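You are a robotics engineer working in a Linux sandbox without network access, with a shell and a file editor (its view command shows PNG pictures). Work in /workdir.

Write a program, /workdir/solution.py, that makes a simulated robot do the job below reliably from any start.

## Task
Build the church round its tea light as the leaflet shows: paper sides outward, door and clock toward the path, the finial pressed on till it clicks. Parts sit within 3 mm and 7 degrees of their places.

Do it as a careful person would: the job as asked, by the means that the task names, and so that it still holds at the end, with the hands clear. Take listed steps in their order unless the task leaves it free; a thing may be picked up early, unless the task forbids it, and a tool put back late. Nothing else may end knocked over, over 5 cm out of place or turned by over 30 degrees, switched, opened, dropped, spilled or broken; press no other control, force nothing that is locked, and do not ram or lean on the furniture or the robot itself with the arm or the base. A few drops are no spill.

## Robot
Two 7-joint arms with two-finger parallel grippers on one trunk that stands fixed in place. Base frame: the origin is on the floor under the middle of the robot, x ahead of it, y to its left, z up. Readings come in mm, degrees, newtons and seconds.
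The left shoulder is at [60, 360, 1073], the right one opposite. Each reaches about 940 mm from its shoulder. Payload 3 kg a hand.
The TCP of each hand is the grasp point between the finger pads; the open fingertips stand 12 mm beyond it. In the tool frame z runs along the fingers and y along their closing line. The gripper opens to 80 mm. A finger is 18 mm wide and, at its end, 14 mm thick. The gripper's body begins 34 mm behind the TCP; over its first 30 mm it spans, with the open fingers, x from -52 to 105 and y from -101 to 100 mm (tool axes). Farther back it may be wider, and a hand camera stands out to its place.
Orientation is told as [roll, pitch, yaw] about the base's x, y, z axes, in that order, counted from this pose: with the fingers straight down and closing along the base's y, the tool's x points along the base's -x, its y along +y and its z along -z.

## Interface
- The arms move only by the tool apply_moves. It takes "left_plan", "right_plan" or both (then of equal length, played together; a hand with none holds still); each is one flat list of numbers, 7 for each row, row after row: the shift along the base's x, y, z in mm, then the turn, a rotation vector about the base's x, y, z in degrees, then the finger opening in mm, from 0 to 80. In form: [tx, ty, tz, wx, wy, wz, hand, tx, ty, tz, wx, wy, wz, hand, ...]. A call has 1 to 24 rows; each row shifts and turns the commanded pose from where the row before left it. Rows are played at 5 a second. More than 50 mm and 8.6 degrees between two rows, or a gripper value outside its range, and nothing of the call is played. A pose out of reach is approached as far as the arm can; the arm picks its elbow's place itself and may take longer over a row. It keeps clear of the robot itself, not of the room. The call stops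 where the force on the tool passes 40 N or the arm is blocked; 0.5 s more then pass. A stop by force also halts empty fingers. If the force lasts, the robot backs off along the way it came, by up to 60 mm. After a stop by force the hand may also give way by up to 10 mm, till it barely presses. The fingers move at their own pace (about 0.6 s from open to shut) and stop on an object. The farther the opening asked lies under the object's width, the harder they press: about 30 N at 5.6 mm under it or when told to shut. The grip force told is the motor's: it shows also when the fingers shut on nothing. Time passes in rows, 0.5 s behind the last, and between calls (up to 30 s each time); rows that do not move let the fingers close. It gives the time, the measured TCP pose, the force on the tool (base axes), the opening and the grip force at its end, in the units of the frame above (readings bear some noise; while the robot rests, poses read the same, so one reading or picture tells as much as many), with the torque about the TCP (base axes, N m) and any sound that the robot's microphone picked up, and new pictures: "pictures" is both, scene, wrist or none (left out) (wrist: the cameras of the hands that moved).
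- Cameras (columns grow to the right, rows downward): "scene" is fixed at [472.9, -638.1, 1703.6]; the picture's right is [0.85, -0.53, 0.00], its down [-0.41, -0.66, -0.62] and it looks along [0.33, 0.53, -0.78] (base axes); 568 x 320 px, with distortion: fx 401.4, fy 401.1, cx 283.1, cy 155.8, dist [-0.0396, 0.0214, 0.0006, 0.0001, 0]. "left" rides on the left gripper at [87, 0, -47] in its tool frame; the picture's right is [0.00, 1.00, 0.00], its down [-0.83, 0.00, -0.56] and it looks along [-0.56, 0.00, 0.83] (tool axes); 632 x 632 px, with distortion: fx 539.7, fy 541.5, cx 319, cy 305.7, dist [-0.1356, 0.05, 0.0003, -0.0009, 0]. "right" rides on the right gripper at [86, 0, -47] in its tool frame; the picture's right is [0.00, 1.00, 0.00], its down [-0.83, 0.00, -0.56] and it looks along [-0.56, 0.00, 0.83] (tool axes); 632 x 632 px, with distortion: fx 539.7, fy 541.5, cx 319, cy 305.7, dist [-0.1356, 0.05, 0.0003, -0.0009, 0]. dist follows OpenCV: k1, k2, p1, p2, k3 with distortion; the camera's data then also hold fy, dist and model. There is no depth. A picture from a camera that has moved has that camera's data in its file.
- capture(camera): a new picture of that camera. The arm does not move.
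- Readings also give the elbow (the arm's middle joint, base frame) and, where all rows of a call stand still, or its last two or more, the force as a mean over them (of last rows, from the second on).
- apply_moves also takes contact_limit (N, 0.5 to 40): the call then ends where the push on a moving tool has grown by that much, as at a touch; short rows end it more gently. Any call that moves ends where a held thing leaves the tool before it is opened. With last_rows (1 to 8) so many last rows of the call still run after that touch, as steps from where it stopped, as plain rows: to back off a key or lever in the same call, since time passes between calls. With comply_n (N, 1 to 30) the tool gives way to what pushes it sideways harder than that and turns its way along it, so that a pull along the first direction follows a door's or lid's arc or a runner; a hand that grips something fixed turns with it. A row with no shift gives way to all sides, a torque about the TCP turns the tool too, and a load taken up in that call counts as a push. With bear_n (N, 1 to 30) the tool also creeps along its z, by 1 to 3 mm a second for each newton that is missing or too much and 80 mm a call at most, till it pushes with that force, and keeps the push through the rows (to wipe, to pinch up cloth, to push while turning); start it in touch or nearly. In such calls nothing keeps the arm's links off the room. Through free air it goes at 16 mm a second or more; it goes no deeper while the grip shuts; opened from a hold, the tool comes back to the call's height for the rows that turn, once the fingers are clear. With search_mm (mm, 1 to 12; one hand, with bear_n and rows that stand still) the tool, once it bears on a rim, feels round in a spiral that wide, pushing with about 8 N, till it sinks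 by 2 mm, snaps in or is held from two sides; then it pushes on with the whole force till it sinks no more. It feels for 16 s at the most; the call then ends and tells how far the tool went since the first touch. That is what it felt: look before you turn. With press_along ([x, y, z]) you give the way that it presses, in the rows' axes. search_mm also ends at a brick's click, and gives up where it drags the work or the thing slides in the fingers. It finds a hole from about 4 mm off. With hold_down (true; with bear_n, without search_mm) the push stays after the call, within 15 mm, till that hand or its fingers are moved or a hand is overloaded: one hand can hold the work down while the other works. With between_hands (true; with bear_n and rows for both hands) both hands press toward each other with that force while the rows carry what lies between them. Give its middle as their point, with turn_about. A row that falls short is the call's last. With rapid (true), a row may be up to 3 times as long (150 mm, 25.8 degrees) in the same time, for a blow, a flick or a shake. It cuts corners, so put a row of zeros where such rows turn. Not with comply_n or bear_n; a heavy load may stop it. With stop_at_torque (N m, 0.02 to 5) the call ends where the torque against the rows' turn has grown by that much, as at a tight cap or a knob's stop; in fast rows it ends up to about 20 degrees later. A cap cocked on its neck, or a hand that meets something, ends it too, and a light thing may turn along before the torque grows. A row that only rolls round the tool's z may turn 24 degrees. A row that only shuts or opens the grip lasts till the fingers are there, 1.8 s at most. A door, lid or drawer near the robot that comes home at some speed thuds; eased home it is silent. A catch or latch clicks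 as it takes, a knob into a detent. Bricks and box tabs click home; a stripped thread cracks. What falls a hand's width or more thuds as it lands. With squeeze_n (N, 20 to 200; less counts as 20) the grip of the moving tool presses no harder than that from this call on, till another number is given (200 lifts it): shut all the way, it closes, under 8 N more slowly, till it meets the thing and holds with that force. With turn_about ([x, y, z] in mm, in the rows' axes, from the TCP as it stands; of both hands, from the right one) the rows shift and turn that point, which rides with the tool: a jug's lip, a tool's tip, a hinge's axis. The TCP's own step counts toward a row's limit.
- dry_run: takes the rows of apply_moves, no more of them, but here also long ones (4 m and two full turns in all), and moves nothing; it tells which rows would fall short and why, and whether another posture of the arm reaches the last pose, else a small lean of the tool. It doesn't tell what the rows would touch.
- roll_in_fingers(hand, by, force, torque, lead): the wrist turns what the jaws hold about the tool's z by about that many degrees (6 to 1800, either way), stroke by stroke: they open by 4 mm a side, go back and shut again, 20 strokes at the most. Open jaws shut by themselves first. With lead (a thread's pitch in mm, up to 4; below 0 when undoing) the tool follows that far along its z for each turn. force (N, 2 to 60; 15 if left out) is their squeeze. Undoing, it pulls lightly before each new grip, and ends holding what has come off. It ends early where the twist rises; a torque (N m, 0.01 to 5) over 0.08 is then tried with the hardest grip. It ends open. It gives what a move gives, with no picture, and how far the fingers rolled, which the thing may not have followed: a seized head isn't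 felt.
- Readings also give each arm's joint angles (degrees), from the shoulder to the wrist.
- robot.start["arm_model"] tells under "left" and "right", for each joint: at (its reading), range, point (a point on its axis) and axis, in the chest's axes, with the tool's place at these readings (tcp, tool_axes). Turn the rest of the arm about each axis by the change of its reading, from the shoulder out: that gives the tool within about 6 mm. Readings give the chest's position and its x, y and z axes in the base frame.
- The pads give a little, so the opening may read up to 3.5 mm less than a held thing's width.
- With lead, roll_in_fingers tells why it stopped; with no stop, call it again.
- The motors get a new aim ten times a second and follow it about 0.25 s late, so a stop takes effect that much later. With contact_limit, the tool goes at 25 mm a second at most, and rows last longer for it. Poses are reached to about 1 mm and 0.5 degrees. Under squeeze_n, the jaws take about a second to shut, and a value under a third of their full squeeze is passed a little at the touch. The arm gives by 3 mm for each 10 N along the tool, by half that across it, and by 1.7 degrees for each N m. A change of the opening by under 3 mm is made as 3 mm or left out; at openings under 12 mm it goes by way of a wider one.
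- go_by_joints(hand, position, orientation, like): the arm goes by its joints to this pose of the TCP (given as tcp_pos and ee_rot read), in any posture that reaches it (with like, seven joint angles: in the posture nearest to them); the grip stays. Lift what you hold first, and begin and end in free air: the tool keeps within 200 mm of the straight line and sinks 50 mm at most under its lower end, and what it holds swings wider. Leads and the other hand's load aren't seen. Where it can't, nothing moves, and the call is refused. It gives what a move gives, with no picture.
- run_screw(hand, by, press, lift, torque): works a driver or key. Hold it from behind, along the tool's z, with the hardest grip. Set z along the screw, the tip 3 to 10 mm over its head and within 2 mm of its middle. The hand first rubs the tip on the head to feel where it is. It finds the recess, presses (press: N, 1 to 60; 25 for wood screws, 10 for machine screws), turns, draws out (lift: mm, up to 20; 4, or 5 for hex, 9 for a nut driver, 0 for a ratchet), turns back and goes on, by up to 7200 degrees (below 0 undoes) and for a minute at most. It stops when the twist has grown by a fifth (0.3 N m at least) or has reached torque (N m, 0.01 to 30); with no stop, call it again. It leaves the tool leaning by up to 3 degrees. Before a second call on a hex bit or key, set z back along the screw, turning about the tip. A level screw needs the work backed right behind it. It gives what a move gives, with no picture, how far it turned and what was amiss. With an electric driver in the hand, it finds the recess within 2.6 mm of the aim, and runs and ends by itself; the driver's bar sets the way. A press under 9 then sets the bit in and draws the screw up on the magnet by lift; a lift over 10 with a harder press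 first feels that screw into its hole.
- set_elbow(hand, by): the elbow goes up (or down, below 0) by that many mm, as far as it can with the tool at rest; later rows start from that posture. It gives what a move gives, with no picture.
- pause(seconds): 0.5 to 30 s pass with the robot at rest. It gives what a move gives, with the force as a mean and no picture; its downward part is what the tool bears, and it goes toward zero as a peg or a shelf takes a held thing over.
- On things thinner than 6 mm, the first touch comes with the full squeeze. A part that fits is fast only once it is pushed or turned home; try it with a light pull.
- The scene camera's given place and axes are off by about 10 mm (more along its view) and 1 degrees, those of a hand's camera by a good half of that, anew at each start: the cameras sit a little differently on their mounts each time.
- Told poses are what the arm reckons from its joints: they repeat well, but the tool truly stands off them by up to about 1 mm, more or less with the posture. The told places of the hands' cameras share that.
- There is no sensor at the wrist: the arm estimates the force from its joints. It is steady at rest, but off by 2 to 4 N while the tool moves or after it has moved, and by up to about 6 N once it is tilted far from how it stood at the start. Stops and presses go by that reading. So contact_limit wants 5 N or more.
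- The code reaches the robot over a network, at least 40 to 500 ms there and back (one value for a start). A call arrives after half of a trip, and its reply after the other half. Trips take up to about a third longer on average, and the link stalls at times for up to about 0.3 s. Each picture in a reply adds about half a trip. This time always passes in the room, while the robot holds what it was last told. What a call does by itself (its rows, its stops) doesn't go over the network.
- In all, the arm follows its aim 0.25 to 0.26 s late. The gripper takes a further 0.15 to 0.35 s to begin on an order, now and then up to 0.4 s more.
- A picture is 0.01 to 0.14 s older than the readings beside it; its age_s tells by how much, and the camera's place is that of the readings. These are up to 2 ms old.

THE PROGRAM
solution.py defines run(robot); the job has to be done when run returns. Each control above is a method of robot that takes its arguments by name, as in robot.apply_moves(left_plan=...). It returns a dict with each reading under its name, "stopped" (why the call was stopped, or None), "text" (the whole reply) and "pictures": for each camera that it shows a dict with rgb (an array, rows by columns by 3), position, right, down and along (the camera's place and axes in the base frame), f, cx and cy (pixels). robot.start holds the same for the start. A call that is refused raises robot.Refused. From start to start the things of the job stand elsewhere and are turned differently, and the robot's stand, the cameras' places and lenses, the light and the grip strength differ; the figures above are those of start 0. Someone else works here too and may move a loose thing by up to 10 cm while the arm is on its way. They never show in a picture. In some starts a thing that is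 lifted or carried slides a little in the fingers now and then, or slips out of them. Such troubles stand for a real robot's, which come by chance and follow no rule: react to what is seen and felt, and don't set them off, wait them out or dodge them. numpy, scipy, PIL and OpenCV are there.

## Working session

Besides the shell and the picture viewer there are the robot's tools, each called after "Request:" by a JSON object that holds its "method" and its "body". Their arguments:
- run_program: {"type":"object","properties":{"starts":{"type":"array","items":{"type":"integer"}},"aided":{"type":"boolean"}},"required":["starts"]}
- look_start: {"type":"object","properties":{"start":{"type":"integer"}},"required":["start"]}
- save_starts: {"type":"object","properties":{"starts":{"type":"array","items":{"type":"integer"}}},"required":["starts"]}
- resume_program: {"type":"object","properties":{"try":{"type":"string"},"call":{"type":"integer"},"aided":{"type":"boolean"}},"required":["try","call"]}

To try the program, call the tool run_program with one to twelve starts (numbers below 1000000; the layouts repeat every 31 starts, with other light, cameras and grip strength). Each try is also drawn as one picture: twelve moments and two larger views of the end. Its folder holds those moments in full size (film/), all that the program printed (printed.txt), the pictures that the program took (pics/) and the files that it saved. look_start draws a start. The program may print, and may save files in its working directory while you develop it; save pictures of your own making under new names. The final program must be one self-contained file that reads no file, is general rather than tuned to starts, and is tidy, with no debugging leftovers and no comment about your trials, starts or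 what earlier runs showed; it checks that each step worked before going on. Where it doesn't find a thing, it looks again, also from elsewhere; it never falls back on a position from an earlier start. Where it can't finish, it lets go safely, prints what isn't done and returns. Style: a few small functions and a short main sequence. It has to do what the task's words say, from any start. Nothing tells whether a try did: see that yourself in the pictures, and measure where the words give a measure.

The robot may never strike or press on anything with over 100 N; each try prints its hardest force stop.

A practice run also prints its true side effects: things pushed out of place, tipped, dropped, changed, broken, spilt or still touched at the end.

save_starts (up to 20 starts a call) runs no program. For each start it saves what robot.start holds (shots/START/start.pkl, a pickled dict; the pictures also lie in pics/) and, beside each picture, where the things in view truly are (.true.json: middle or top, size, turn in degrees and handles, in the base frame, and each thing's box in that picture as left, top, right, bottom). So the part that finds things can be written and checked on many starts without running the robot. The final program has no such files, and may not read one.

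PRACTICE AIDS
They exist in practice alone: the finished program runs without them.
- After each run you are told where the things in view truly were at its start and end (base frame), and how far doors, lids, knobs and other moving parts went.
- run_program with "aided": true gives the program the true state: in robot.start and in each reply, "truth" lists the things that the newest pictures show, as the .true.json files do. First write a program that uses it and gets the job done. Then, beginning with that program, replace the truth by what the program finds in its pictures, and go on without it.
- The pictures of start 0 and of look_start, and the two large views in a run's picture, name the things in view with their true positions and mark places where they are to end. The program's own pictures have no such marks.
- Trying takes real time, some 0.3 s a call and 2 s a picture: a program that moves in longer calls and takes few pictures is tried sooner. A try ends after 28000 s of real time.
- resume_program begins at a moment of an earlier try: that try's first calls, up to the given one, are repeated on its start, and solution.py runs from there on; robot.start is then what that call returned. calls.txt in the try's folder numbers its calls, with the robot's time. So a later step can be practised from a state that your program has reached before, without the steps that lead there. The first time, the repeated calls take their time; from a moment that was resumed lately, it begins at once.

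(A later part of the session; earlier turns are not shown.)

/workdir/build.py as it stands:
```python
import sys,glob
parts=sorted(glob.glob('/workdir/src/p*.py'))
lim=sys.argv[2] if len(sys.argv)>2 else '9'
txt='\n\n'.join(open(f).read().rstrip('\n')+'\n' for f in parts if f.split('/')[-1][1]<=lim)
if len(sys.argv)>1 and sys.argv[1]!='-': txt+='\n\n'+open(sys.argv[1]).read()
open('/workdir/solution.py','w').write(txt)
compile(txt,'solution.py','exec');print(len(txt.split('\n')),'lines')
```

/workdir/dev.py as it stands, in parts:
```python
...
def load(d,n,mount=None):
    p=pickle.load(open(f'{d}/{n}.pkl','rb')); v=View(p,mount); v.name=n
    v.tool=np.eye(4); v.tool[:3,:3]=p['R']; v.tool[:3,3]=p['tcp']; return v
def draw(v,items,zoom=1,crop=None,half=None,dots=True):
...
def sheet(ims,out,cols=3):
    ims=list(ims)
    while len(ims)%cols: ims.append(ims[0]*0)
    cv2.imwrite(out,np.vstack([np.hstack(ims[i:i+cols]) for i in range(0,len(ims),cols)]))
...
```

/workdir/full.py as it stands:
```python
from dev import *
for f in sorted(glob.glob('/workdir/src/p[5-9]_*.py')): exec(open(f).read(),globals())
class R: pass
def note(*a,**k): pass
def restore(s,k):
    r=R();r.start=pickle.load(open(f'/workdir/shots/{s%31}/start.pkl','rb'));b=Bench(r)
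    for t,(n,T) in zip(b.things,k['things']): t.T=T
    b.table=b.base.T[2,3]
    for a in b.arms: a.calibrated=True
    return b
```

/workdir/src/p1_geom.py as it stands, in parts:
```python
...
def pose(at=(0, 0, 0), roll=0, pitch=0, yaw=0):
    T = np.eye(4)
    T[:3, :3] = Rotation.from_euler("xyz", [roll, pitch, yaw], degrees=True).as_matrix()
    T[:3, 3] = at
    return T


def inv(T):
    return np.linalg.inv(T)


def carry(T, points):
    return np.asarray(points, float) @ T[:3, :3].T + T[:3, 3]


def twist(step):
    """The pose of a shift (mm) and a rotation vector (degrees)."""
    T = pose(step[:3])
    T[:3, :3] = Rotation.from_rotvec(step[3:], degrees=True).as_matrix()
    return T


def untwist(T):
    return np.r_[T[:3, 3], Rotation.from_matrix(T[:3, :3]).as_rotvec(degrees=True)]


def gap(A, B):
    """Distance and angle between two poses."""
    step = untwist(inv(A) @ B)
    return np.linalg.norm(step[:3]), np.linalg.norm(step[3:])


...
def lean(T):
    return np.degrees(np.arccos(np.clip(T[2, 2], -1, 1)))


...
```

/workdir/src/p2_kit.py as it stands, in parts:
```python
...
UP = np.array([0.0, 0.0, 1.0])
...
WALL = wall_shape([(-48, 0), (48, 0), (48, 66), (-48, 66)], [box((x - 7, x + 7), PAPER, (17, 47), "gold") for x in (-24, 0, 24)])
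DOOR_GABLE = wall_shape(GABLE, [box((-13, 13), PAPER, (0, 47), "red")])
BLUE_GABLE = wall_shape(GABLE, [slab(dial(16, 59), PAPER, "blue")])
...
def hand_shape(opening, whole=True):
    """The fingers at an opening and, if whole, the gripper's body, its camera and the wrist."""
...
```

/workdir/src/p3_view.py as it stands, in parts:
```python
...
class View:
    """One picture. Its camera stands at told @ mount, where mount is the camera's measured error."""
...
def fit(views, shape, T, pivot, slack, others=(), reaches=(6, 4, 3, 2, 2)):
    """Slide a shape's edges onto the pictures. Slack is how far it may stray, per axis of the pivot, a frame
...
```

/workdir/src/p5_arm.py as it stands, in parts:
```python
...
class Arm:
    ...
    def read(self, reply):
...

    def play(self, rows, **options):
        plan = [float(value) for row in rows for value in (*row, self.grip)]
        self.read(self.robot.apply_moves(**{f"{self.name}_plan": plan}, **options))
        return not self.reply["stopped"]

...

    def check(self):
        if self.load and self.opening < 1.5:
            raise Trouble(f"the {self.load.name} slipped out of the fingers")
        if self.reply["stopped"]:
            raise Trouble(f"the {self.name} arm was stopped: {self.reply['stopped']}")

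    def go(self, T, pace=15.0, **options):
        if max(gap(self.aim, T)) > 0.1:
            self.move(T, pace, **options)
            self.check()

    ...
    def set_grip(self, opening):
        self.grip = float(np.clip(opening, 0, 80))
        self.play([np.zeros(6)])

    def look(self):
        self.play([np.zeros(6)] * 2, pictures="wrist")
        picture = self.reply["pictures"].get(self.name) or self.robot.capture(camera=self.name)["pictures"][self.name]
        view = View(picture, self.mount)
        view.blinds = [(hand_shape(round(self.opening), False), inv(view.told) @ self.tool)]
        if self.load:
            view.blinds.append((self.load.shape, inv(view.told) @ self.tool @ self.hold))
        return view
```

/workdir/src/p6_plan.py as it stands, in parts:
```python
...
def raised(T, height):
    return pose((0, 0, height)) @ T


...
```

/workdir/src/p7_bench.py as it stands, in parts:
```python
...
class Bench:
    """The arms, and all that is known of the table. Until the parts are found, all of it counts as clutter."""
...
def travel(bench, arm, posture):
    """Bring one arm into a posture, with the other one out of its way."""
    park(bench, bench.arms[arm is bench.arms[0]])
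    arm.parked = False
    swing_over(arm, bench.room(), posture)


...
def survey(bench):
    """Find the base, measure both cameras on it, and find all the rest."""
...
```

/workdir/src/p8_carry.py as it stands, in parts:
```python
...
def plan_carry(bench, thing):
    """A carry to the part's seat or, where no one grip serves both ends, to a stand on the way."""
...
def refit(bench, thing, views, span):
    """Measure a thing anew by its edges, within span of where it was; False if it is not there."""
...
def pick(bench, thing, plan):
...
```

View /workdir/my/a.png

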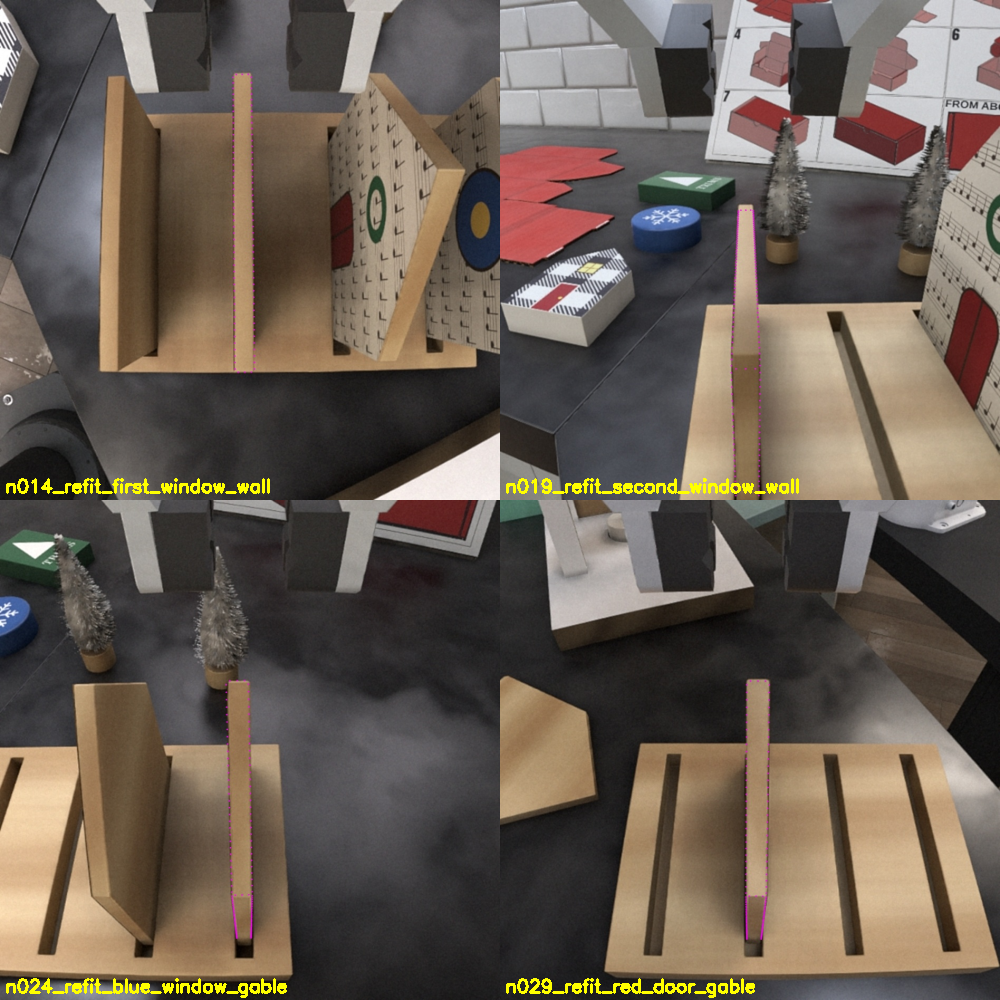

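```bash
cd /workdir && python3 - <<'EOF'
import re
p='src/p5_arm.py';s=open(p).read()
old=s[s.index("    def play(self, rows"):s.index("    def check(self):")]
new='''    def trace(self, poses, **options):
        """Pass through poses, one a row; False if the move was stopped."""
        for done in range(0, len(poses), 24):
            plan = []
            for T in poses[done:done + 24]:
                plan += [*(T - self.aim)[:3, 3].tolist(), *untwist(T @ inv(self.aim))[3:].tolist(), self.grip]
                self.aim = T.copy()
            self.read(self.robot.apply_moves(**{f"{self.name}_plan": plan}, **options))
            if self.reply["stopped"]:
                return False
        return True

    def move(self, T, pace, **options):
        """Go straight to a pose at pace mm a row; False if the move was stopped."""
        way, (length, angle) = untwist(inv(self.aim) @ T), gap(self.aim, T)
        count = 1 + int(max(length / pace, angle / min(7, pace / 2)))
        return self.trace([self.aim @ twist(way * (i + 1) / count) for i in range(count)], **options)

'''
s=s.replace(old,new)
s=s.replace('''        self.play([np.zeros(6)])

''','''        self.trace([self.aim])

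''').replace('self.play([np.zeros(6)] * 2, pictures="wrist")','self.trace([self.aim] * 2, pictures="wrist")')
open(p,'w').write(s)
EOF
cat > x_dith.py <<'EOF'
exec(open('/workdir/x_log.py').read()) if False else None
import sys,traceback
sys.stdout=open('log.txt','w',buffering=1)
np.set_printoptions(precision=2,suppress=True,linewidth=200)
def note(*a,**k): pass
keep=held=note
def sway(arm,tool,axis,top,bottom,amp,rate,per=8):
    n=int((top-bottom)/rate/per+1)*per
    return arm.trace([pose(axis*amp*np.sin(2*np.pi*(i+1)/per)+UP*(top+(bottom-top)*(i+1)/n))@tool for i in range(n)],contact_limit=10)
def tw(arm):
    arm.look();T=arm.tool@arm.hold;m=carry(T,arm.load.shape.middle)
    t=min([t for t in arm.reply['truth'] if 'size' in t],key=lambda t:np.linalg.norm(t['centre']-m))
    b=[t['centre'] for t in arm.reply['truth'] if t['name']=='church base']
    return T[:3,:3].T@(t['centre']-m),t['tilt'],b
def job(robot):
    bench=Bench(robot);survey(bench)
    thing=bench.parts[WHICH(robot)];plan=plan_carry(bench,thing);arm=plan.arm
    print(thing.name,arm.name,'tilt',round(180-lean(plan.hold)))
    pick(bench,thing,plan);travel(bench,arm,plan.put_posture)
    end=inv(bench.base.T)@plan.end
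    def trial(e,across,amp,rate):
        arm.go(raised(bench.base.T@end@inv(arm.hold),77))
        refit(bench,bench.base,[arm.look()],4)
        E=bench.base.T@end;axis=E[:3,0];good=E@inv(arm.hold);tool=pose(axis*e+E[:3,1]*across)@good
        for h in (9,5,3): arm.go(raised(tool,62+h),5)
        ok=sway(arm,tool,axis,65,58,amp,rate) if amp else True
        ok2=arm.move(raised(tool,35),3,contact_limit=6)
        print('e',e,across,'amp',amp,rate,'->',ok,ok2,round(arm.tool[2,3]-tool[2,3],1),arm.force,*tw(arm))
        if arm.tool[2,3]-tool[2,3]>45: return False
        arm.move(raised(good,30),3,contact_limit=12);arm.move(raised(good,-1),3,contact_limit=8)
        arm.set_grip(12);arm.go(good,3);arm.set_grip(0)
        return True
    for a in [(0,0,2.5,.12),(1,0,0,0),(-1,0,0,0),(2,0,2.5,.12),(-2,0,2.5,.12),(0,1,2.5,.12),(2,-1,2.5,.12),(2,0,1.5,.12),(-2,0,1.5,.12),(3,0,2.5,.12),(-3,0,2.5,.12),(2,0,2.5,.25),(-2,0,2.5,.25),(4,0,2.5,.12),(-4,0,2.5,.12),(1.7,0,0,0),(-1.7,0,0,0)]:
        if not trial(*a):
            for e in (-np.sign(a[0])*3,0,-np.sign(a[0])*6):
                if trial(e,0,3.5,.12): break
            else: return
def WHICH(robot): return 1 if int(abs(robot.start['left_tcp_pos'][0])*10)%2 else 3
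def run(robot):
    try: job(robot)
    except Exception: print('CRASH',traceback.format_exc()[-700:])
EOF
python3 build.py x_dith.py
```

```text
1418 lines
```

Request:
{"method": "run_program", "body": {"starts": [62,64,65], "aided": true}}

```text
start 62: the program ran to its end; ended at 713 s after 349 calls; force stops 0; side effects: church back is still touched; picture: runs/017_start62/film.png
truly, at the start (base frame, mm): church base middle [652.0, -32.0, 951.0], turned -90.0 degrees; battery tea light middle [562.0, -196.0, 928.0], turned 26.0 degrees; window wall middle [598.0, 233.0, 949.0], turned -115.0 degrees; window wall middle [636.0, 215.0, 949.0], turned -115.0 degrees; red door gable middle [674.0, 197.0, 975.0], turned -115.0 degrees; blue window gable middle [712.0, 180.0, 975.0], turned -115.0 degrees; church roof middle [705.0, -244.0, 955.0], turned -90.0 degrees; clock block middle [767.0, -363.0, 929.0], turned 34.0 degrees; belfry middle [632.0, -359.0, 934.0], turned 50.0 degrees; spire middle [896.0, -335.0, 941.0], turned -126.0 degrees; snowy tree middle [682.0, 354.0, 957.0], turned 13.0 degrees; snowy tree middle [753.0, 300.0, 957.0], turned 166.0 degrees; finial middle [818.0, -332.0, 919.0], turned -25.0 degrees; wall holder middle [655.0, 206.0, 919.0], turned -115.0 degrees; house ornament middle [551.0, 354.0, 919.0], turned -40.0 degrees; glitter tin middle [620.0, 422.0, 919.0], turned -45.0 degrees
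truly, at the end (base frame, mm): church base middle [658.0, -33.0, 951.0], turned -90.0 degrees; battery tea light middle [562.0, -196.0, 928.0], turned 26.0 degrees; window wall middle [598.0, 233.0, 949.0], turned -115.0 degrees; window wall middle [636.0, 215.0, 949.0], turned -115.0 degrees; red door gable middle [674.0, 197.0, 975.0], turned -115.0 degrees; blue window gable middle [710.0, -34.0, 989.0], turned 89.0 degrees; church roof middle [705.0, -244.0, 955.0], turned -90.0 degrees; clock block middle [767.0, -363.0, 929.0], turned 34.0 degrees; belfry middle [632.0, -359.0, 934.0], turned 50.0 degrees; spire middle [896.0, -335.0, 941.0], turned -126.0 degrees; snowy tree middle [682.0, 354.0, 957.0], turned 13.0 degrees; snowy tree middle [753.0, 300.0, 957.0], turned 166.0 degrees; finial middle [818.0, -332.0, 919.0], turned -25.0 degrees; wall holder middle [655.0, 206.0, 919.0], turned -115.0 degrees; leaflet middle [1005.0, -51.0, 1043.0], turned -84.0 degrees; house ornament middle [551.0, 354.0, 919.0], turned -40.0 degrees
truly, parts that move: red mailer front wall turns from 90 (shut) to 0 (open) degrees: 0 at the start, 0 to 0 on the way, 0 at the end; red mailer right front ear turns from 90 (shut) to 0 (open) degrees: -0 at the start, -0 to -0 on the way, -0 at the end; red mailer right outer wall turns from 90 (shut) to 0 (open) degrees: -0 at the start, -0 to -0 on the way, -0 at the end; red mailer right lid wing turns from 90 (shut) to 0 (open) degrees: 0 at the start, 0 to 0 on the way, 0 at the end

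start 64: the program ran to its end; ended at 258 s after 107 calls; force stops 0; side effects: church side l is still touched; picture: runs/017_start64/film.png
truly, at the start (base frame, mm): church base middle [652.0, -32.0, 951.0], turned -90.0 degrees; battery tea light middle [707.0, -376.0, 928.0], turned 99.0 degrees; window wall middle [593.0, 177.0, 949.0], turned -93.0 degrees; window wall middle [635.0, 175.0, 949.0], turned -93.0 degrees; red door gable middle [677.0, 173.0, 975.0], turned -93.0 degrees; blue window gable middle [719.0, 171.0, 975.0], turned -93.0 degrees; church roof middle [748.0, -209.0, 955.0], turned -71.0 degrees; clock block middle [559.0, -210.0, 929.0], turned -61.0 degrees; belfry middle [575.0, -285.0, 934.0], turned 117.0 degrees; spire middle [660.0, -320.0, 941.0], turned 104.0 degrees; snowy tree middle [796.0, 113.0, 957.0], turned -48.0 degrees; snowy tree middle [755.0, 278.0, 957.0], turned -147.0 degrees; finial middle [816.0, -359.0, 919.0], turned -12.0 degrees; wall holder middle [656.0, 174.0, 919.0], turned -93.0 degrees; house ornament middle [552.0, 354.0, 919.0], turned -40.0 degrees
truly, at the end (base frame, mm): church base middle [646.0, -32.0, 951.0], turned -92.0 degrees; battery tea light middle [707.0, -376.0, 928.0], turned 99.0 degrees; window wall middle [645.0, -79.0, 1023.0], turned 0.0 degrees; window wall middle [635.0, 175.0, 949.0], turned -93.0 degrees; red door gable middle [677.0, 173.0, 975.0], turned -93.0 degrees; blue window gable middle [719.0, 171.0, 975.0], turned -93.0 degrees; church roof middle [748.0, -209.0, 955.0], turned -71.0 degrees; clock block middle [559.0, -210.0, 929.0], turned -61.0 degrees; belfry middle [575.0, -285.0, 934.0], turned 117.0 degrees; spire middle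 [660.0, -320.0, 941.0], turned 104.0 degrees; snowy tree middle [796.0, 113.0, 957.0], turned -48.0 degrees; snowy tree middle [755.0, 278.0, 957.0], turned -147.0 degrees; finial middle [816.0, -359.0, 919.0], turned -12.0 degrees; wall holder middle [656.0, 174.0, 919.0], turned -93.0 degrees; leaflet middle [1027.0, -30.0, 1043.0], turned -82.0 degrees
truly, parts that move: red mailer right inner wall turns from 90 (shut) to 0 (open) degrees: 0 at the start, 0 to 0 on the way, 0 at the end; red mailer front wall turns from 90 (shut) to 0 (open) degrees: 0 at the start, 0 to 0 on the way, 0 at the end; red mailer right front ear turns from 90 (shut) to 0 (open) degrees: -0 at the start, -0 to -0 on the way, -0 at the end

start 65: the program ran to its end; ended at 789 s after 377 calls; force stops 0; side effects: church back is still touched; picture: runs/017_start65/film.png
truly, at the start (base frame, mm): church base middle [652.0, -32.0, 951.0], turned -90.0 degrees; battery tea light middle [743.0, -458.0, 928.0], turned 88.0 degrees; window wall middle [591.0, 185.0, 949.0], turned -90.0 degrees; window wall middle [633.0, 185.0, 949.0], turned -90.0 degrees; red door gable middle [675.0, 185.0, 975.0], turned -90.0 degrees; blue window gable middle [717.0, 185.0, 975.0], turned -90.0 degrees; church roof middle [728.0, -244.0, 955.0], turned -81.0 degrees; clock block middle [587.0, -275.0, 929.0], turned -82.0 degrees; belfry middle [595.0, -345.0, 934.0], turned -95.0 degrees; spire middle [820.0, -399.0, 941.0], turned 42.0 degrees; snowy tree middle [785.0, 382.0, 957.0], turned 137.0 degrees; snowy tree middle [791.0, 114.0, 957.0], turned -77.0 degrees; finial middle [662.0, -444.0, 919.0], turned -178.0 degrees; red mailer middle [387.0, 620.0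, 911.0], turned -45.0 degrees; red mailer right outer wall middle [480.0, 526.0, 911.0], turned to -0.0 degrees (shut 90.0, open 0.0); red mailer right front ear middle [410.0, 475.0, 911.0], turned to -0.0 degrees (shut 90.0, open 0.0)
truly, at the end (base frame, mm): church base middle [649.0, -31.0, 951.0], turned -89.0 degrees; battery tea light middle [743.0, -458.0, 928.0], turned 88.0 degrees; window wall middle [591.0, 185.0, 949.0], turned -90.0 degrees; window wall middle [633.0, 185.0, 949.0], turned -90.0 degrees; red door gable middle [675.0, 185.0, 975.0], turned -90.0 degrees; blue window gable middle [701.0, -30.0, 989.0], turned 91.0 degrees; church roof middle [728.0, -244.0, 955.0], turned -81.0 degrees; clock block middle [587.0, -275.0, 929.0], turned -82.0 degrees; belfry middle [595.0, -345.0, 934.0], turned -95.0 degrees; spire middle [820.0, -399.0, 941.0], turned 42.0 degrees; snowy tree middle [785.0, 382.0, 957.0], turned 137.0 degrees; snowy tree middle [791.0, 114.0, 957.0], turned -77.0 degrees; finial middle [662.0, -444.0, 919.0], turned -178.0 degrees; wall holder middle [654.0, 185.0, 919.0], turned -90.0 degrees; leaflet middle [1025.0, -17.0, 1043.0], turned -100.0 degrees; house ornament middle [552.0, 354.0, 919.0], turned -40.0 degrees
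truly, parts that move: red mailer right outer wall turns from 90 (shut) to 0 (open) degrees: -0 at the start, -0 to -0 on the way, -0 at the end; red mailer right front ear turns from 90 (shut) to 0 (open) degrees: -0 at the start, -0 to -0 on the way, -0 at the end; red mailer front wall turns from 90 (shut) to 0 (open) degrees: 0 at the start, 0 to 0 on the way, 0 at the end; red mailer right inner wall turns from 90 (shut) to 0 (open) degrees: 0 at the start, 0 to 0 on the way, 0 at the end; red mailer right wall top turns from 90 (shut) to 0 (open) degrees: 0 at the start, 0 to 0 on the way, 0 at the end
```

```bash
cd /workdir && for s in 62 64 65; do grep -v mount runs/017_start$s/log.txt | sed 's/  */ /g' | cut -c1-130; done
```

```text
blue window gable left tilt 0
 grip 5.4 [ 0.4 -0.2 0.6 0.1 0.1 0.3]
e 0 0 amp 2.5 0.12 -> True True 35.7 [0.4 0.1 3.5] [-0.57 1.4 1.28] 0 [[652.0, -32.0, 951.0]]
e 1 0 amp 0 0 -> True True 35.2 [ 0.8 -0.3 1.8] [-0.58 0.63 0.87] 0 [[652.0, -31.0, 951.0]]
e -1 0 amp 0 0 -> True True 35.7 [-0.2 0.8 2. ] [-0.46 1.2 0.28] 0 [[652.0, -31.0, 951.0]]
e 2 0 amp 2.5 0.12 -> True True 36.2 [ 1.6 -2.1 2.6] [-0.58 0.96 0.98] 0 [[652.0, -31.0, 951.0]]
e -2 0 amp 2.5 0.12 -> True True 34.7 [0.3 0.7 2.3] [-0.26 1.17 0.28] 0 [[652.0, -31.0, 951.0]]
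e 0 1 amp 2.5 0.12 -> True True 35.0 [1.6 1.1 1.5] [0.2 0.6 0.98] 0 [[652.0, -31.0, 951.0]]
e 2 -1 amp 2.5 0.12 -> True True 34.8 [ 1.1 -0.2 3.3] [-0.93 0.7 0.18] 0 [[653.0, -30.0, 951.0]]
e 2 0 amp 1.5 0.12 -> True True 35.4 [0.3 1.5 1.3] [-0.6 0.7 0.68] 0 [[653.0, -29.0, 951.0]]
e -2 0 amp 1.5 0.12 -> True True 36.1 [1.4 1.1 1.6] [-0.56 1.01 0.98] 0 [[653.0, -30.0, 951.0]]
e 3 0 amp 2.5 0.12 -> True False 59.2 [-0.4 0.7 1. ] [-1.5 0.5 1.38] 0 [[653.0, -30.0, 951.0]]
e -3 0 amp 3.5 0.12 -> True True 35.0 [0.3 1.1 1.7] [-1.03 0.77 1.28] 0 [[654.0, -33.0, 951.0]]
e -3 0 amp 2.5 0.12 -> True False 61.6 [1.2 2.5 3.1] [-2.06 1.37 0.3 ] 0 [[654.0, -32.0, 951.0]]
e 3 0 amp 3.5 0.12 -> True True 34.6 [0.3 1. 2.3] [-2.5 0.91 1.18] 0 [[654.0, -31.0, 951.0]]
e 2 0 amp 2.5 0.25 -> True True 35.7 [0.6 1. 2.8] [-1.5 0.4 0.58] 0 [[654.0, -32.0, 951.0]]
e -2 0 amp 2.5 0.25 -> True False 59.9 [-0.5 3.2 2.8] [-1.76 0.77 1.09] 0 [[655.0, -33.0, 951.0]]
e 3 0 amp 3.5 0.12 -> True True 35.5 [1. 1.4 2. ] [-1.27 0.73 1.08] 0 [[655.0, -32.0, 951.0]]
e 4 0 amp 2.5 0.12 -> True True 35.1 [ 1.5 -0.9 2.4] [-1.64 0.62 0.57] 0 [[656.0, -32.0, 951.0]]
e -4 0 amp 2.5 0.12 -> True False 59.8 [0.1 3.2 2.7] [-0.87 1.09 1.09] 1 [[657.0, -35.0, 951.0]]
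e 3 0 amp 3.5 0.12 -> True True 35.0 [1.3 0.7 1.7] [-1.42 1.14 1.18] 0 [[658.0, -33.0, 951.0]]
e 1.7 0 amp 0 0 -> True True 35.2 [ 1.6 -0.6 3.1] [-0.69 0.57 1.87] 1 [[657.0, -34.0, 951.0]]
e -1.7 0 amp 0 0 -> True False 59.5 [0.7 2.2 3.7] [-0.65 1.22 0.68] 0 [[658.0, -34.0, 951.0]]
e 3.0 0 amp 3.5 0.12 -> True True 35.3 [ 1. -1.8 2.2] [-0.42 1.09 0.88] 0 [[658.0, -33.0, 951.0]]
first window wall left tilt 30
 grip 5.6 [ 0.1 -0.2 0.4 -0.1 -0. -0. ]
e 0 0 amp 2.5 0.12 -> True True 35.5 [ 1.8 -0.4 0.1] [ 0.43 0.25 -0.05] 0 [[652.0, -32.0, 951.0]]
e 1 0 amp 0 0 -> True False 59.3 [0.5 0.4 2.1] [0.68 0.22 1.2 ] 0 [[652.0, -31.0, 951.0]]
e -3 0 amp 3.5 0.12 -> True False 57.3 [3.4 0.7 0.4] [1.32 0.89 1.65] 1 [[650.0, -31.0, 951.0]]
e 0 0 amp 3.5 0.12 -> True False 56.0 [-0.1 0.3 0. ] [ 1.83 -0.02 2.05] 3 [[650.0, -32.0, 951.0]]
e -6 0 amp 3.5 0.12 -> True False 56.0 [ 1.4 0.2 -1. ] [1.92 0.76 3.25] 5 [[646.0, -32.0, 951.0]]
blue window gable left tilt 0
 grip 5.8 [-0.5 0.6 0.2 0.2 -0.1 0.1]
e 0 0 amp 2.5 0.12 -> True True 35.1 [ 1.1 1.5 -0.6] [ 0.01 -0.6 -0.56] 0 [[652.0, -32.0, 951.0]]
e 1 0 amp 0 0 -> True True 35.3 [-0.6 -2.3 0.1] [ 0.71 -0.33 -0.66] 0 [[652.0, -32.0, 951.0]]
e -1 0 amp 0 0 -> True False 59.8 [ 0. 1.9 -1.7] [ 0.71 0.37 -1.06] 0 [[652.0, -32.0, 951.0]]
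e 3 0 amp 3.5 0.12 -> True True 35.6 [-1.3 -2.3 -0.9] [ 0.24 0.13 -0.36] 0 [[651.0, -31.0, 951.0]]
e 2 0 amp 2.5 0.12 -> True True 36.3 [ 1. -2. -0.7] [ 0.57 -0.2 0.74] 0 [[651.0, -32.0, 951.0]]
e -2 0 amp 2.5 0.12 -> True True 35.4 [ 0. 0.9 -3.3] [ 0.91 0.4 -0.46] 0 [[651.0, -33.0, 951.0]]
e 0 1 amp 2.5 0.12 -> True True 35.5 [ 1.5 0.3 -1. ] [ 0.87 0.07 -0.47] 1 [[651.0, -33.0, 951.0]]
e 2 -1 amp 2.5 0.12 -> True True 35.5 [-1.5 -3. -1.9] [ 0.41 0.53 -0.56] 1 [[651.0, -33.0, 951.0]]
e 2 0 amp 1.5 0.12 -> True True 35.1 [ 1.4 -1.3 -0.5] [ 0.6 -0.61 -0.76] 0 [[651.0, -33.0, 951.0]]
e -2 0 amp 1.5 0.12 -> True False 59.6 [ 0.3 0.4 -0.7] [ 0.77 -0.24 -1.27] 0 [[651.0, -33.0, 951.0]]
e 3 0 amp 3.5 0.12 -> True True 35.5 [-1.1 -0.7 -3. ] [ 0.78 -0.27 -0.56] 0 [[651.0, -31.0, 951.0]]
e 3 0 amp 2.5 0.12 -> True True 34.9 [-0.3 0.3 -2.3] [ 0.51 0.37 -0.56] 0 [[651.0, -31.0, 951.0]]
e -3 0 amp 2.5 0.12 -> True True 35.9 [ 0.1 0.3 -0.6] [ 0.81 0.06 -0.16] 1 [[651.0, -34.0, 951.0]]
e 2 0 amp 2.5 0.25 -> True True 35.9 [ 3.4 -5.2 0.2] [ 0.78 -0.43 -0.16] 0 [[650.0, -33.0, 951.0]]
e -2 0 amp 2.5 0.25 -> True False 61.4 [ 0.3 -2. -1.2] [ 0.57 -0.03 -0.37] 0 [[650.0, -33.0, 951.0]]
e 3 0 amp 3.5 0.12 -> True True 35.3 [-1.5 0.5 -1. ] [ 0.58 0.06 -0.66] 1 [[650.0, -31.0, 951.0]]
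e 4 0 amp 2.5 0.12 -> True False 61.6 [ 0.1 -0.5 0.1] [ 1.08 0.2 -1.06] 0 [[650.0, -32.0, 951.0]]
e -3 0 amp 3.5 0.12 -> True True 35.1 [-1.4 -1.3 0.3] [ 0.84 -0.4 -0.17] 1 [[650.0, -34.0, 951.0]]
e -4 0 amp 2.5 0.12 -> True False 59.3 [-1.5 -0.3 -0.4] [ 0.71 -0.01 0.33] 1 [[650.0, -33.0, 951.0]]
e 3 0 amp 3.5 0.12 -> True False 60.4 [ 0.5 -2. -1.9] [ 0.51 -0.26 0.34] 0 [[650.0, -32.0, 951.0]]
e 0 0 amp 3.5 0.12 -> True True 35.7 [ 1.1 -1.1 -2.3] [ 0.6 -0.71 0.04] 0 [[650.0, -32.0, 951.0]]
e 1.7 0 amp 0 0 -> True False 60.0 [-2. -1.5 -3.4] [ 0.81 0.33 -0.66] 0 [[650.0, -32.0, 951.0]]
e -3.0 0 amp 3.5 0.12 -> True False 61.6 [-0.4 -0.5 -0.7] [ 0.58 0.23 -0.86] 0 [[650.0, -32.0, 951.0]]
e 0 0 amp 3.5 0.12 -> True True 34.7 [-1.4 -0.7 -2.3] [ 1.54 -0.53 -0.85] 0 [[650.0, -32.0, 951.0]]
e -1.7 0 amp 0 0 -> True True 35.4 [ 0.5 -0.8 -1.4] [ 1.61 -0.06 0.73] 0 [[649.0, -32.0, 951.0]]
```

```bash
cd /workdir && ls runs/*/kept.pkl | tr '\n' ' '; cat dev.py | head -40; cat f1.py | head -60; du -sh runs
```

```text
runs/012_start2/kept.pkl runs/012_start3/kept.pkl runs/016_start62/kept.pkl runs/016_start63/kept.pkl import pickle,glob,json,sys
import numpy as np, cv2
for f in sorted(glob.glob('/workdir/src/p[1-4]_*.py')): exec(open(f).read(),globals())
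np.set_printoptions(precision=2,suppress=True,linewidth=160)
def load(d,n,mount=None):
    p=pickle.load(open(f'{d}/{n}.pkl','rb')); v=View(p,mount); v.name=n
    v.tool=np.eye(4); v.tool[:3,:3]=p['R']; v.tool[:3,3]=p['tcp']; return v
def draw(v,items,zoom=1,crop=None,half=None,dots=True):
    im=cv2.resize(np.ascontiguousarray(v.rgb[:,:,::-1]),None,fx=zoom,fy=zoom,interpolation=cv2.INTER_CUBIC)
    for sh,T in items:
        _,px,_=v.edges(sh,T,[o for o in items if o[0] is not sh or o[1] is not T])
        for p in px:
            if dots: cv2.circle(im,tuple(np.round(((p+.5)*zoom-.5)*16).astype(int)),12 if zoom>1.5 else 8,(255,0,255),-1,cv2.LINE_AA,4)
    if crop is not None:
        c=v.project(np.array([crop],float))[0]*zoom
        im=cv2.getRectSubPix(im,(2*half,2*half),(round(c[0])+.5,round(c[1])+.5))
    return np.ascontiguousarray(im[::-1,::-1])
def sheet(ims,out,cols=3):
    ims=list(ims)
    while len(ims)%cols: ims.append(ims[0]*0)
    cv2.imwrite(out,np.vstack([np.hstack(ims[i:i+cols]) for i in range(0,len(ims),cols)]))
def tri(obs):
    A=np.zeros((3,3));b=np.zeros(3)
    for v,px in obs:
        d=unit(v.rays([px])[0]);M=np.eye(3)-np.outer(d,d);A+=M;b+=M@v.camera[:3,3]
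    X=np.linalg.solve(A,b); return X,[np.linalg.norm(v.project(X[None])[0]-px).round(1) for v,px in obs]
def fitdims(views,make,dims,free,T,slack,reaches=(8,6,4,3,2,2,2),pervw=False,others=()):
    """joint fit of the pose (one per view if pervw) and the dimensions"""
    from scipy.spatial import cKDTree
    dims=dict(dims);Ts=[T.copy() for v in views] if not isinstance(T,list) else [t.copy() for t in T]
    nv=len(views) if pervw else 1
    for reach in reaches:
        sh=make(**dims); var=[make(**{**dims,k:dims[k]+.03}) for k in free]
        disp=[]
        for s2 in var:
            f=lambda s:np.c_[s.points,.5*abs(s.along),.3*(s.left+s.right)]
            j=cKDTree(f(s2)).query(f(sh))[1]; d=s2.points[j]-sh.points
            d-=sh.along*(d*sh.along).sum(1)[:,None]; d[np.linalg.norm(d,axis=1)>.2]=0; disp.append(d)
        J=[];r=[];w=[]
        for i,v in enumerate(views):
from dev import *
import time
for f in ('p5_arm','p6_plan'): exec(open(f'src/{f}.py').read())
def grips(width,height,tilts,yaws=(0,),outs=(0,)):
    return [(pose(yaw=yaw)@pose((out*(1 if tilt>=0 else -1),0,height),pitch=tilt)@DOWN,width,(yaw,tilt,out,height)) for yaw in yaws for tilt in tilts for out in outs]
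Q=(0,90,180,270);H=(0,180)
K={'battery tea light':(TEA_LIGHT,24,grips(38,21,(0,))+grips(38,23,(-15,15,-30,30,45))),
 'window wall':(WALL,1,grips(6,57,(0,-15,15),H)+grips(6,61,(-30,30),H,(27.5,))+grips(6,60,(40,-40),H,(24,))+grips(6,60,(50,),H,(21,))),
 'red door gable':(GABLE,1,grips(6,98,(0,-15,15,-30,30),H)+grips(6,92,(-45,-38,38,45,52,60),H,(10,))),
 'church roof':(ROOF,1,[(pose((0,STUB,0))@g,w,n) for g,w,n in grips(34,75,(0,-15,15,-30,30,45),Q)]),
 'clock block':(CLOCK,1,grips(34,19,(0,-15,15,-30,30,45,60),Q)),
 'belfry':(BELFRY,4,grips(34,38,(0,-15,15,-30,30,45,60))),
 'spire':(SPIRE,4,grips(34,17,(-30,30,35,40,45),outs=(9,))),
 'finial':(FINIAL,24,grips(19,18,(-90,-75,-60,-45,-30,30,45,60,75,90),outs=(6.5,))),
 'snowy tree':(TREE,24,grips(18,66,(0,-10,10,-20,20))+grips(26,48,(-40,-30,30,40,50),outs=(4,)))}
K['blue window gable']=K['red door gable']
STEPS=[('battery tea light',pose((0,0,12)),30),('window wall',pose((48,0,20),yaw=90),80),('window wall',pose((-48,0,20),yaw=-90),80),('blue window gable',pose((0,52,20),yaw=180),80),('red door gable',pose((0,-52,20)),80),
 ('church roof',pose((0,0,84.3)),65),('clock block',pose((0,STUB,167.3)),25),('belfry',pose((0,STUB,197.3)),25),('spire',pose((0,STUB,237.3)),25),('finial',pose((0,STUB,292.3)),25),('snowy tree',pose((98,-30,12)),30),('snowy tree',pose((-98,-30,12)),30)]
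def layout(s):
    T={}
    for c in ['scene','left','right']:
        for t in json.load(open(f'shots/{s}/pics/000_{c}.true.json'))['things']: T.setdefault((t['name'],tuple(t.get('centre',[0]))),t)
    return list(T.values())
class R: pass
def tpose(t):
    if t['name']=='finial': return pose(t['centre'][:2]+[919],pitch=t['tilt'],yaw=t['yaw'])@pose((0,0,-15))
    return pose(t['centre'][:2]+[t['foot_top_z'][0]],yaw=t['yaw'])
if __name__=='__main__':
  for s in map(int,sys.argv[1:]):
    t0=time.time();r=R();r.start=pickle.load(open(f'shots/{s}/start.pkl','rb'));arms=[Arm(r,n) for n in('left','right')]
    L=layout(s);B=tpose([t for t in L if t['name']=='church base'][0]);g=tpose([t for t in L if t['name']=='red door gable'][0])
    fixed=[(BASE,B),(HOLDER,g@pose((0,-21,-6))),(LEAFLET,B@pose((28,258,0),yaw=6))]
    loose=[[t['name'],tpose(t)] for t in L if t['name'] in K];out=[]
    for name,seat,rise in STEPS:
        c=[l for l in loose if l[0]==name]
        if not c: out.append('-');continue
        sh,n,G=K[name];room=Room(910,fixed+[(K[a][0],T) for a,T in loose]);turns=np.array([pose(yaw=360/n*i) for i in range(n)])
        best=(np.inf,None,None,None);info=''
        for l in c:
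          for a in arms:
            def cost(T,gap_,rise):
                return np.concatenate([rate(a,room,(T@turns[None]@np.array([g[0] for g in G if g[1]==w])[:,None]).reshape(-1,4,4),w+gap_,rise)[0].reshape(-1,n).min(1) for w in dict.fromkeys(g[1] for g in G)])
            p,q=cost(l[1],10 if G[0][1]<10 else 14,70),cost(B@seat,6,rise);tot=p+q+np.array([(g[2][1]/60)**2 for g in G])
            info+=f"{a.name[0]}{(p<np.inf).sum()}/{(q<np.inf).sum()}"
            if tot.min()<best[0]: best=(tot.min(),a.name[0],G[tot.argmin()][2],l)
        l=best[3] or c[0];loose=[x for x in loose if x is not l];fixed.append((sh,B@seat))
        out.append(f'{best[1]}{best[0]:.1f}@{best[2][1]}' if best[1] else f'[{name[:5]} {info}]')
    print(s,B[:2,3].astype(int),' '.join(out),f'{time.time()-t0:.0f}s',flush=True)
1.2G	runs
```

```bash
cd /workdir && cat > h1.py <<'EOF'
from dev import *
SH={'wall':WALL,'blue':BLUE_GABLE,'red':DOOR_GABLE}
ims=[]
for d in sys.argv[1:]:
  for k in pickle.load(open(f'runs/{d}/kept.pkl','rb')):
    sh=[s for n,s in SH.items() if n in k['name']]
    if not sh or k['when'] not in('hover',): continue
    sh=sh[-1];v=View(k['pic'],k['mount']);v.blinds=[(hand_shape(round(k['opening']),False),inv(v.told)@k['tool'])]
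    T=k['tool']@k['hold'];piv=inv(k['hold'])
    F,share=fit([v],sh,T,piv,(3,1,3,1,3,1),(),(8,6,4,3,2,2,2))
    m=carry(F,sh.middle);t=min([t for t in k['truth'] if 'size' in t],key=lambda t:np.linalg.norm(t['centre']-m))
    print(d,k['name'][:9],round(180-lean(k['hold'])),'share %.2f'%share,'fit-est',untwist(inv(T)@F),'true-est',T[:3,:3].T@(t['centre']-carry(T,sh.middle)))
    ims.append(draw(v,[(sh,F)],2)[:,432:832])
sheet([cv2.resize(i,None,fx=.75,fy=.75,interpolation=cv2.INTER_AREA) for i in ims[:6]],'my/a.png',6)
EOF
python3 h1.py 016_start62 012_start2 012_start3
```

```text
016_start62 first win 30 share 0.91 fit-est [ 0.19  0.42  2.98 -0.03 -0.43 -0.11] true-est [-0.01 -0.34  1.72]
016_start62 second wi 30 share 0.25 fit-est [ 0.57  0.25  0.23 -0.02 -0.18  0.11] true-est [-1.59 -0.25  1.23]
016_start62 blue wind 0 share 0.92 fit-est [ 3.33 -0.32 -0.46 -0.25 -1.57  0.13] true-est [0.69 1.54 2.48]
016_start62 red door  0 share 0.91 fit-est [ 0.75 -0.41 -0.51 -0.06 -0.3  -0.13] true-est [ 0.74 -0.76  1.94]
012_start2 first win 30 share 0.94 fit-est [-0.71  0.05 -2.   -0.01  0.73 -0.11] true-est [ 0.08 -0.58 -0.11]
012_start2 second wi 30 share 0.92 fit-est [ 0.43 -0.2  -1.17  0.03 -0.55 -0.17] true-est [-1.04  0.55  0.54]
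012_start2 blue wind 0 share 0.90 fit-est [0.52 0.3  4.29 0.01 1.08 0.12] true-est [-0.09  0.37  0.72]
012_start2 red door  0 share 0.95 fit-est [ 0.87 -0.45  0.1  -0.13 -0.34 -0.16] true-est [-0.2   0.3   0.52]
012_start3 first win 30 share 0.96 fit-est [ 0.24 -0.3  -1.08  0.03  0.23  0.02] true-est [-0.1  -0.8   0.02]
012_start3 second wi 30 share 0.80 fit-est [-1.37  0.05  0.91 -0.01  1.37  0.04] true-est [-0.69  0.6   0.09]
012_start3 blue wind 0 share 0.93 fit-est [0.41 0.04 3.68 0.01 0.66 0.28] true-est [-0.12  0.8   0.39]
012_start3 red door  0 share 0.94 fit-est [ 0.43 -0.1  -0.72 -0.1   0.2   0.13] true-est [ 0.05 -0.3  -0.43]
```

View /workdir/my/a.png

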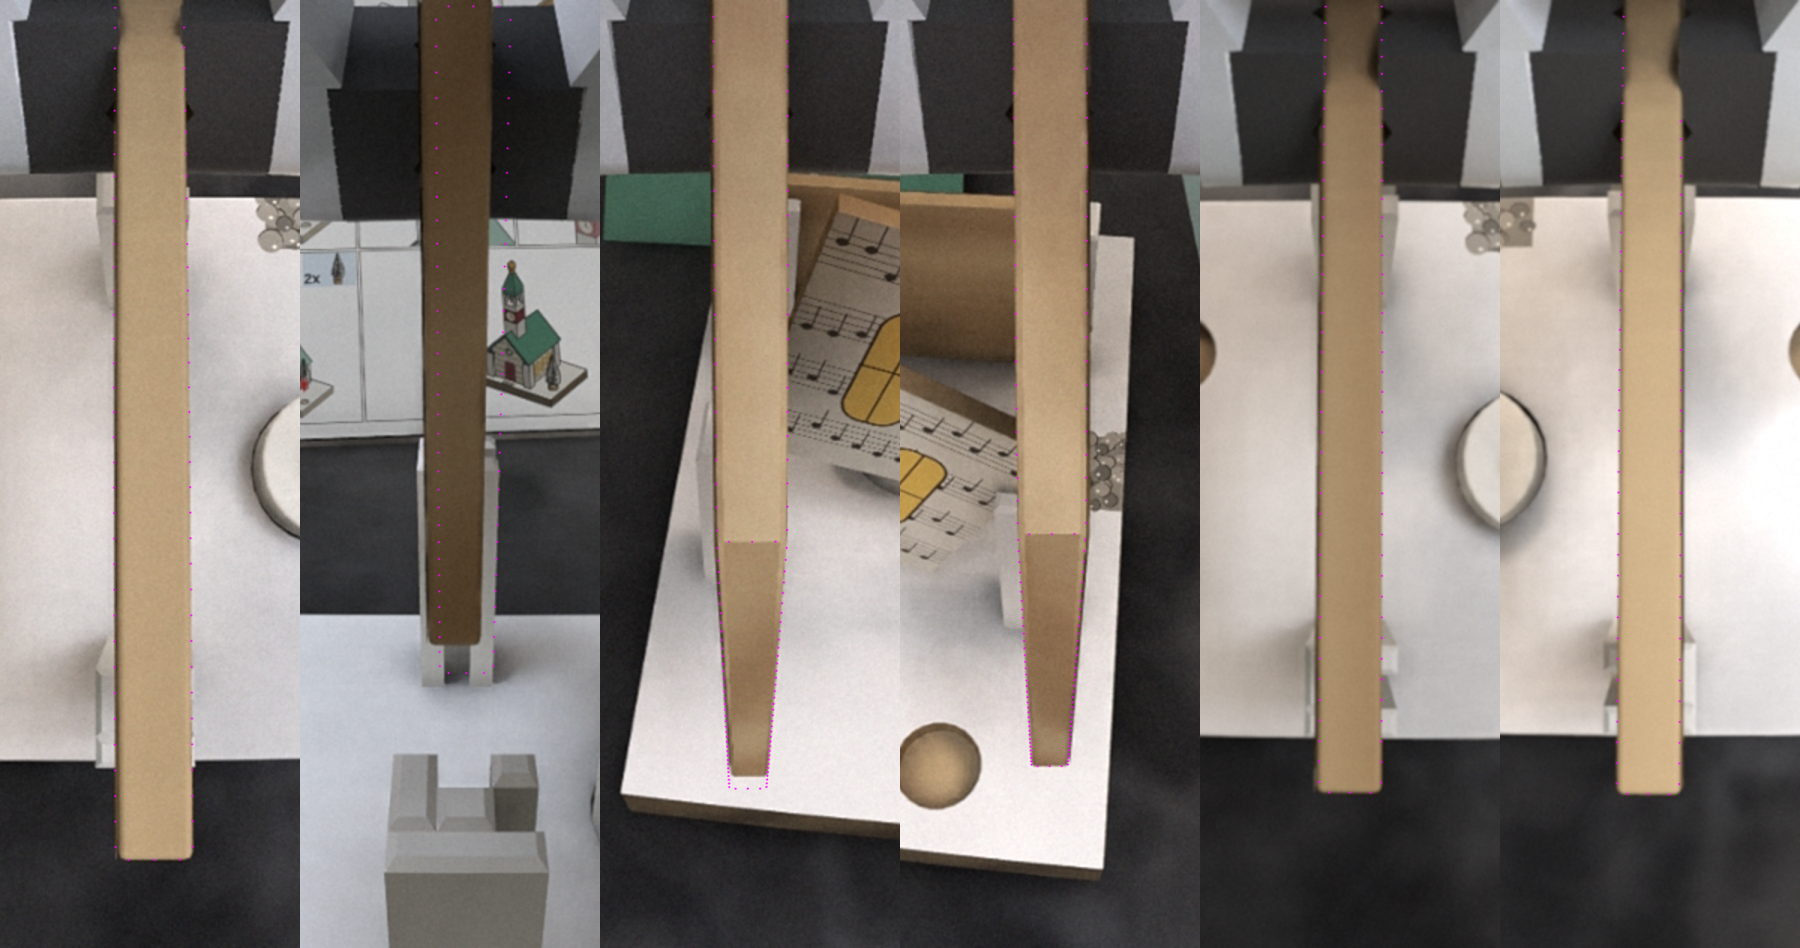

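```bash
cd /workdir && cat data.py | head -40; cat > h2.py <<'EOF'
from dev import *
ims=[]
K=pickle.load(open('runs/016_start62/kept.pkl','rb'))
for k in (K[0],K[4]):
    v=View(k['pic'],k['mount']);print(k['opening'],k['when'])
    im=draw(v,[(hand_shape(round(k['opening']),False),k['tool'])],2.4);ims.append(im[:430])
st=pickle.load(open('shots/3/start.pkl','rb'));v=View(st['pictures']['left']);ims.append(draw(v,[],2.4)[:430])
cv2.imwrite('my/a.png',(255*(np.vstack(ims)/255)**.7).astype(np.uint8))
EOF
python3 h2.py
```

```text
from full import *
for _f in sorted(glob.glob("/workdir/src/p*.py")): exec(open(_f).read())
def tpose(t):
    if t['name']=='finial': return pose(t['centre'][:2]+[919],pitch=t['tilt'],yaw=t['yaw'])@pose((0,0,-15))
    T=pose(t['centre'][:2]+[t['foot_top_z'][0]],yaw=t['yaw'])
    return T@pose((0,-96,0)) if t['name']=='leaflet' else T
def sets():
    return sorted(glob.glob('/workdir/runs/01[45]_start*/survey.pkl'),key=lambda f:int(f.split('start')[1].split('/')[0]))
def views_of(d,cal=True):
    vs=[]
    for p in d['survey']:
        v=View(p,d['mounts'][p['hand']].copy() if cal else np.eye(4));v.hand=p['hand'];v.kind=p['kind']
        v.blinds=[(hand_shape(round(p['opening']),False),inv(v.told)@p['tool'])];vs.append(v)
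    return vs
54.1 pick
16.2 pick
```

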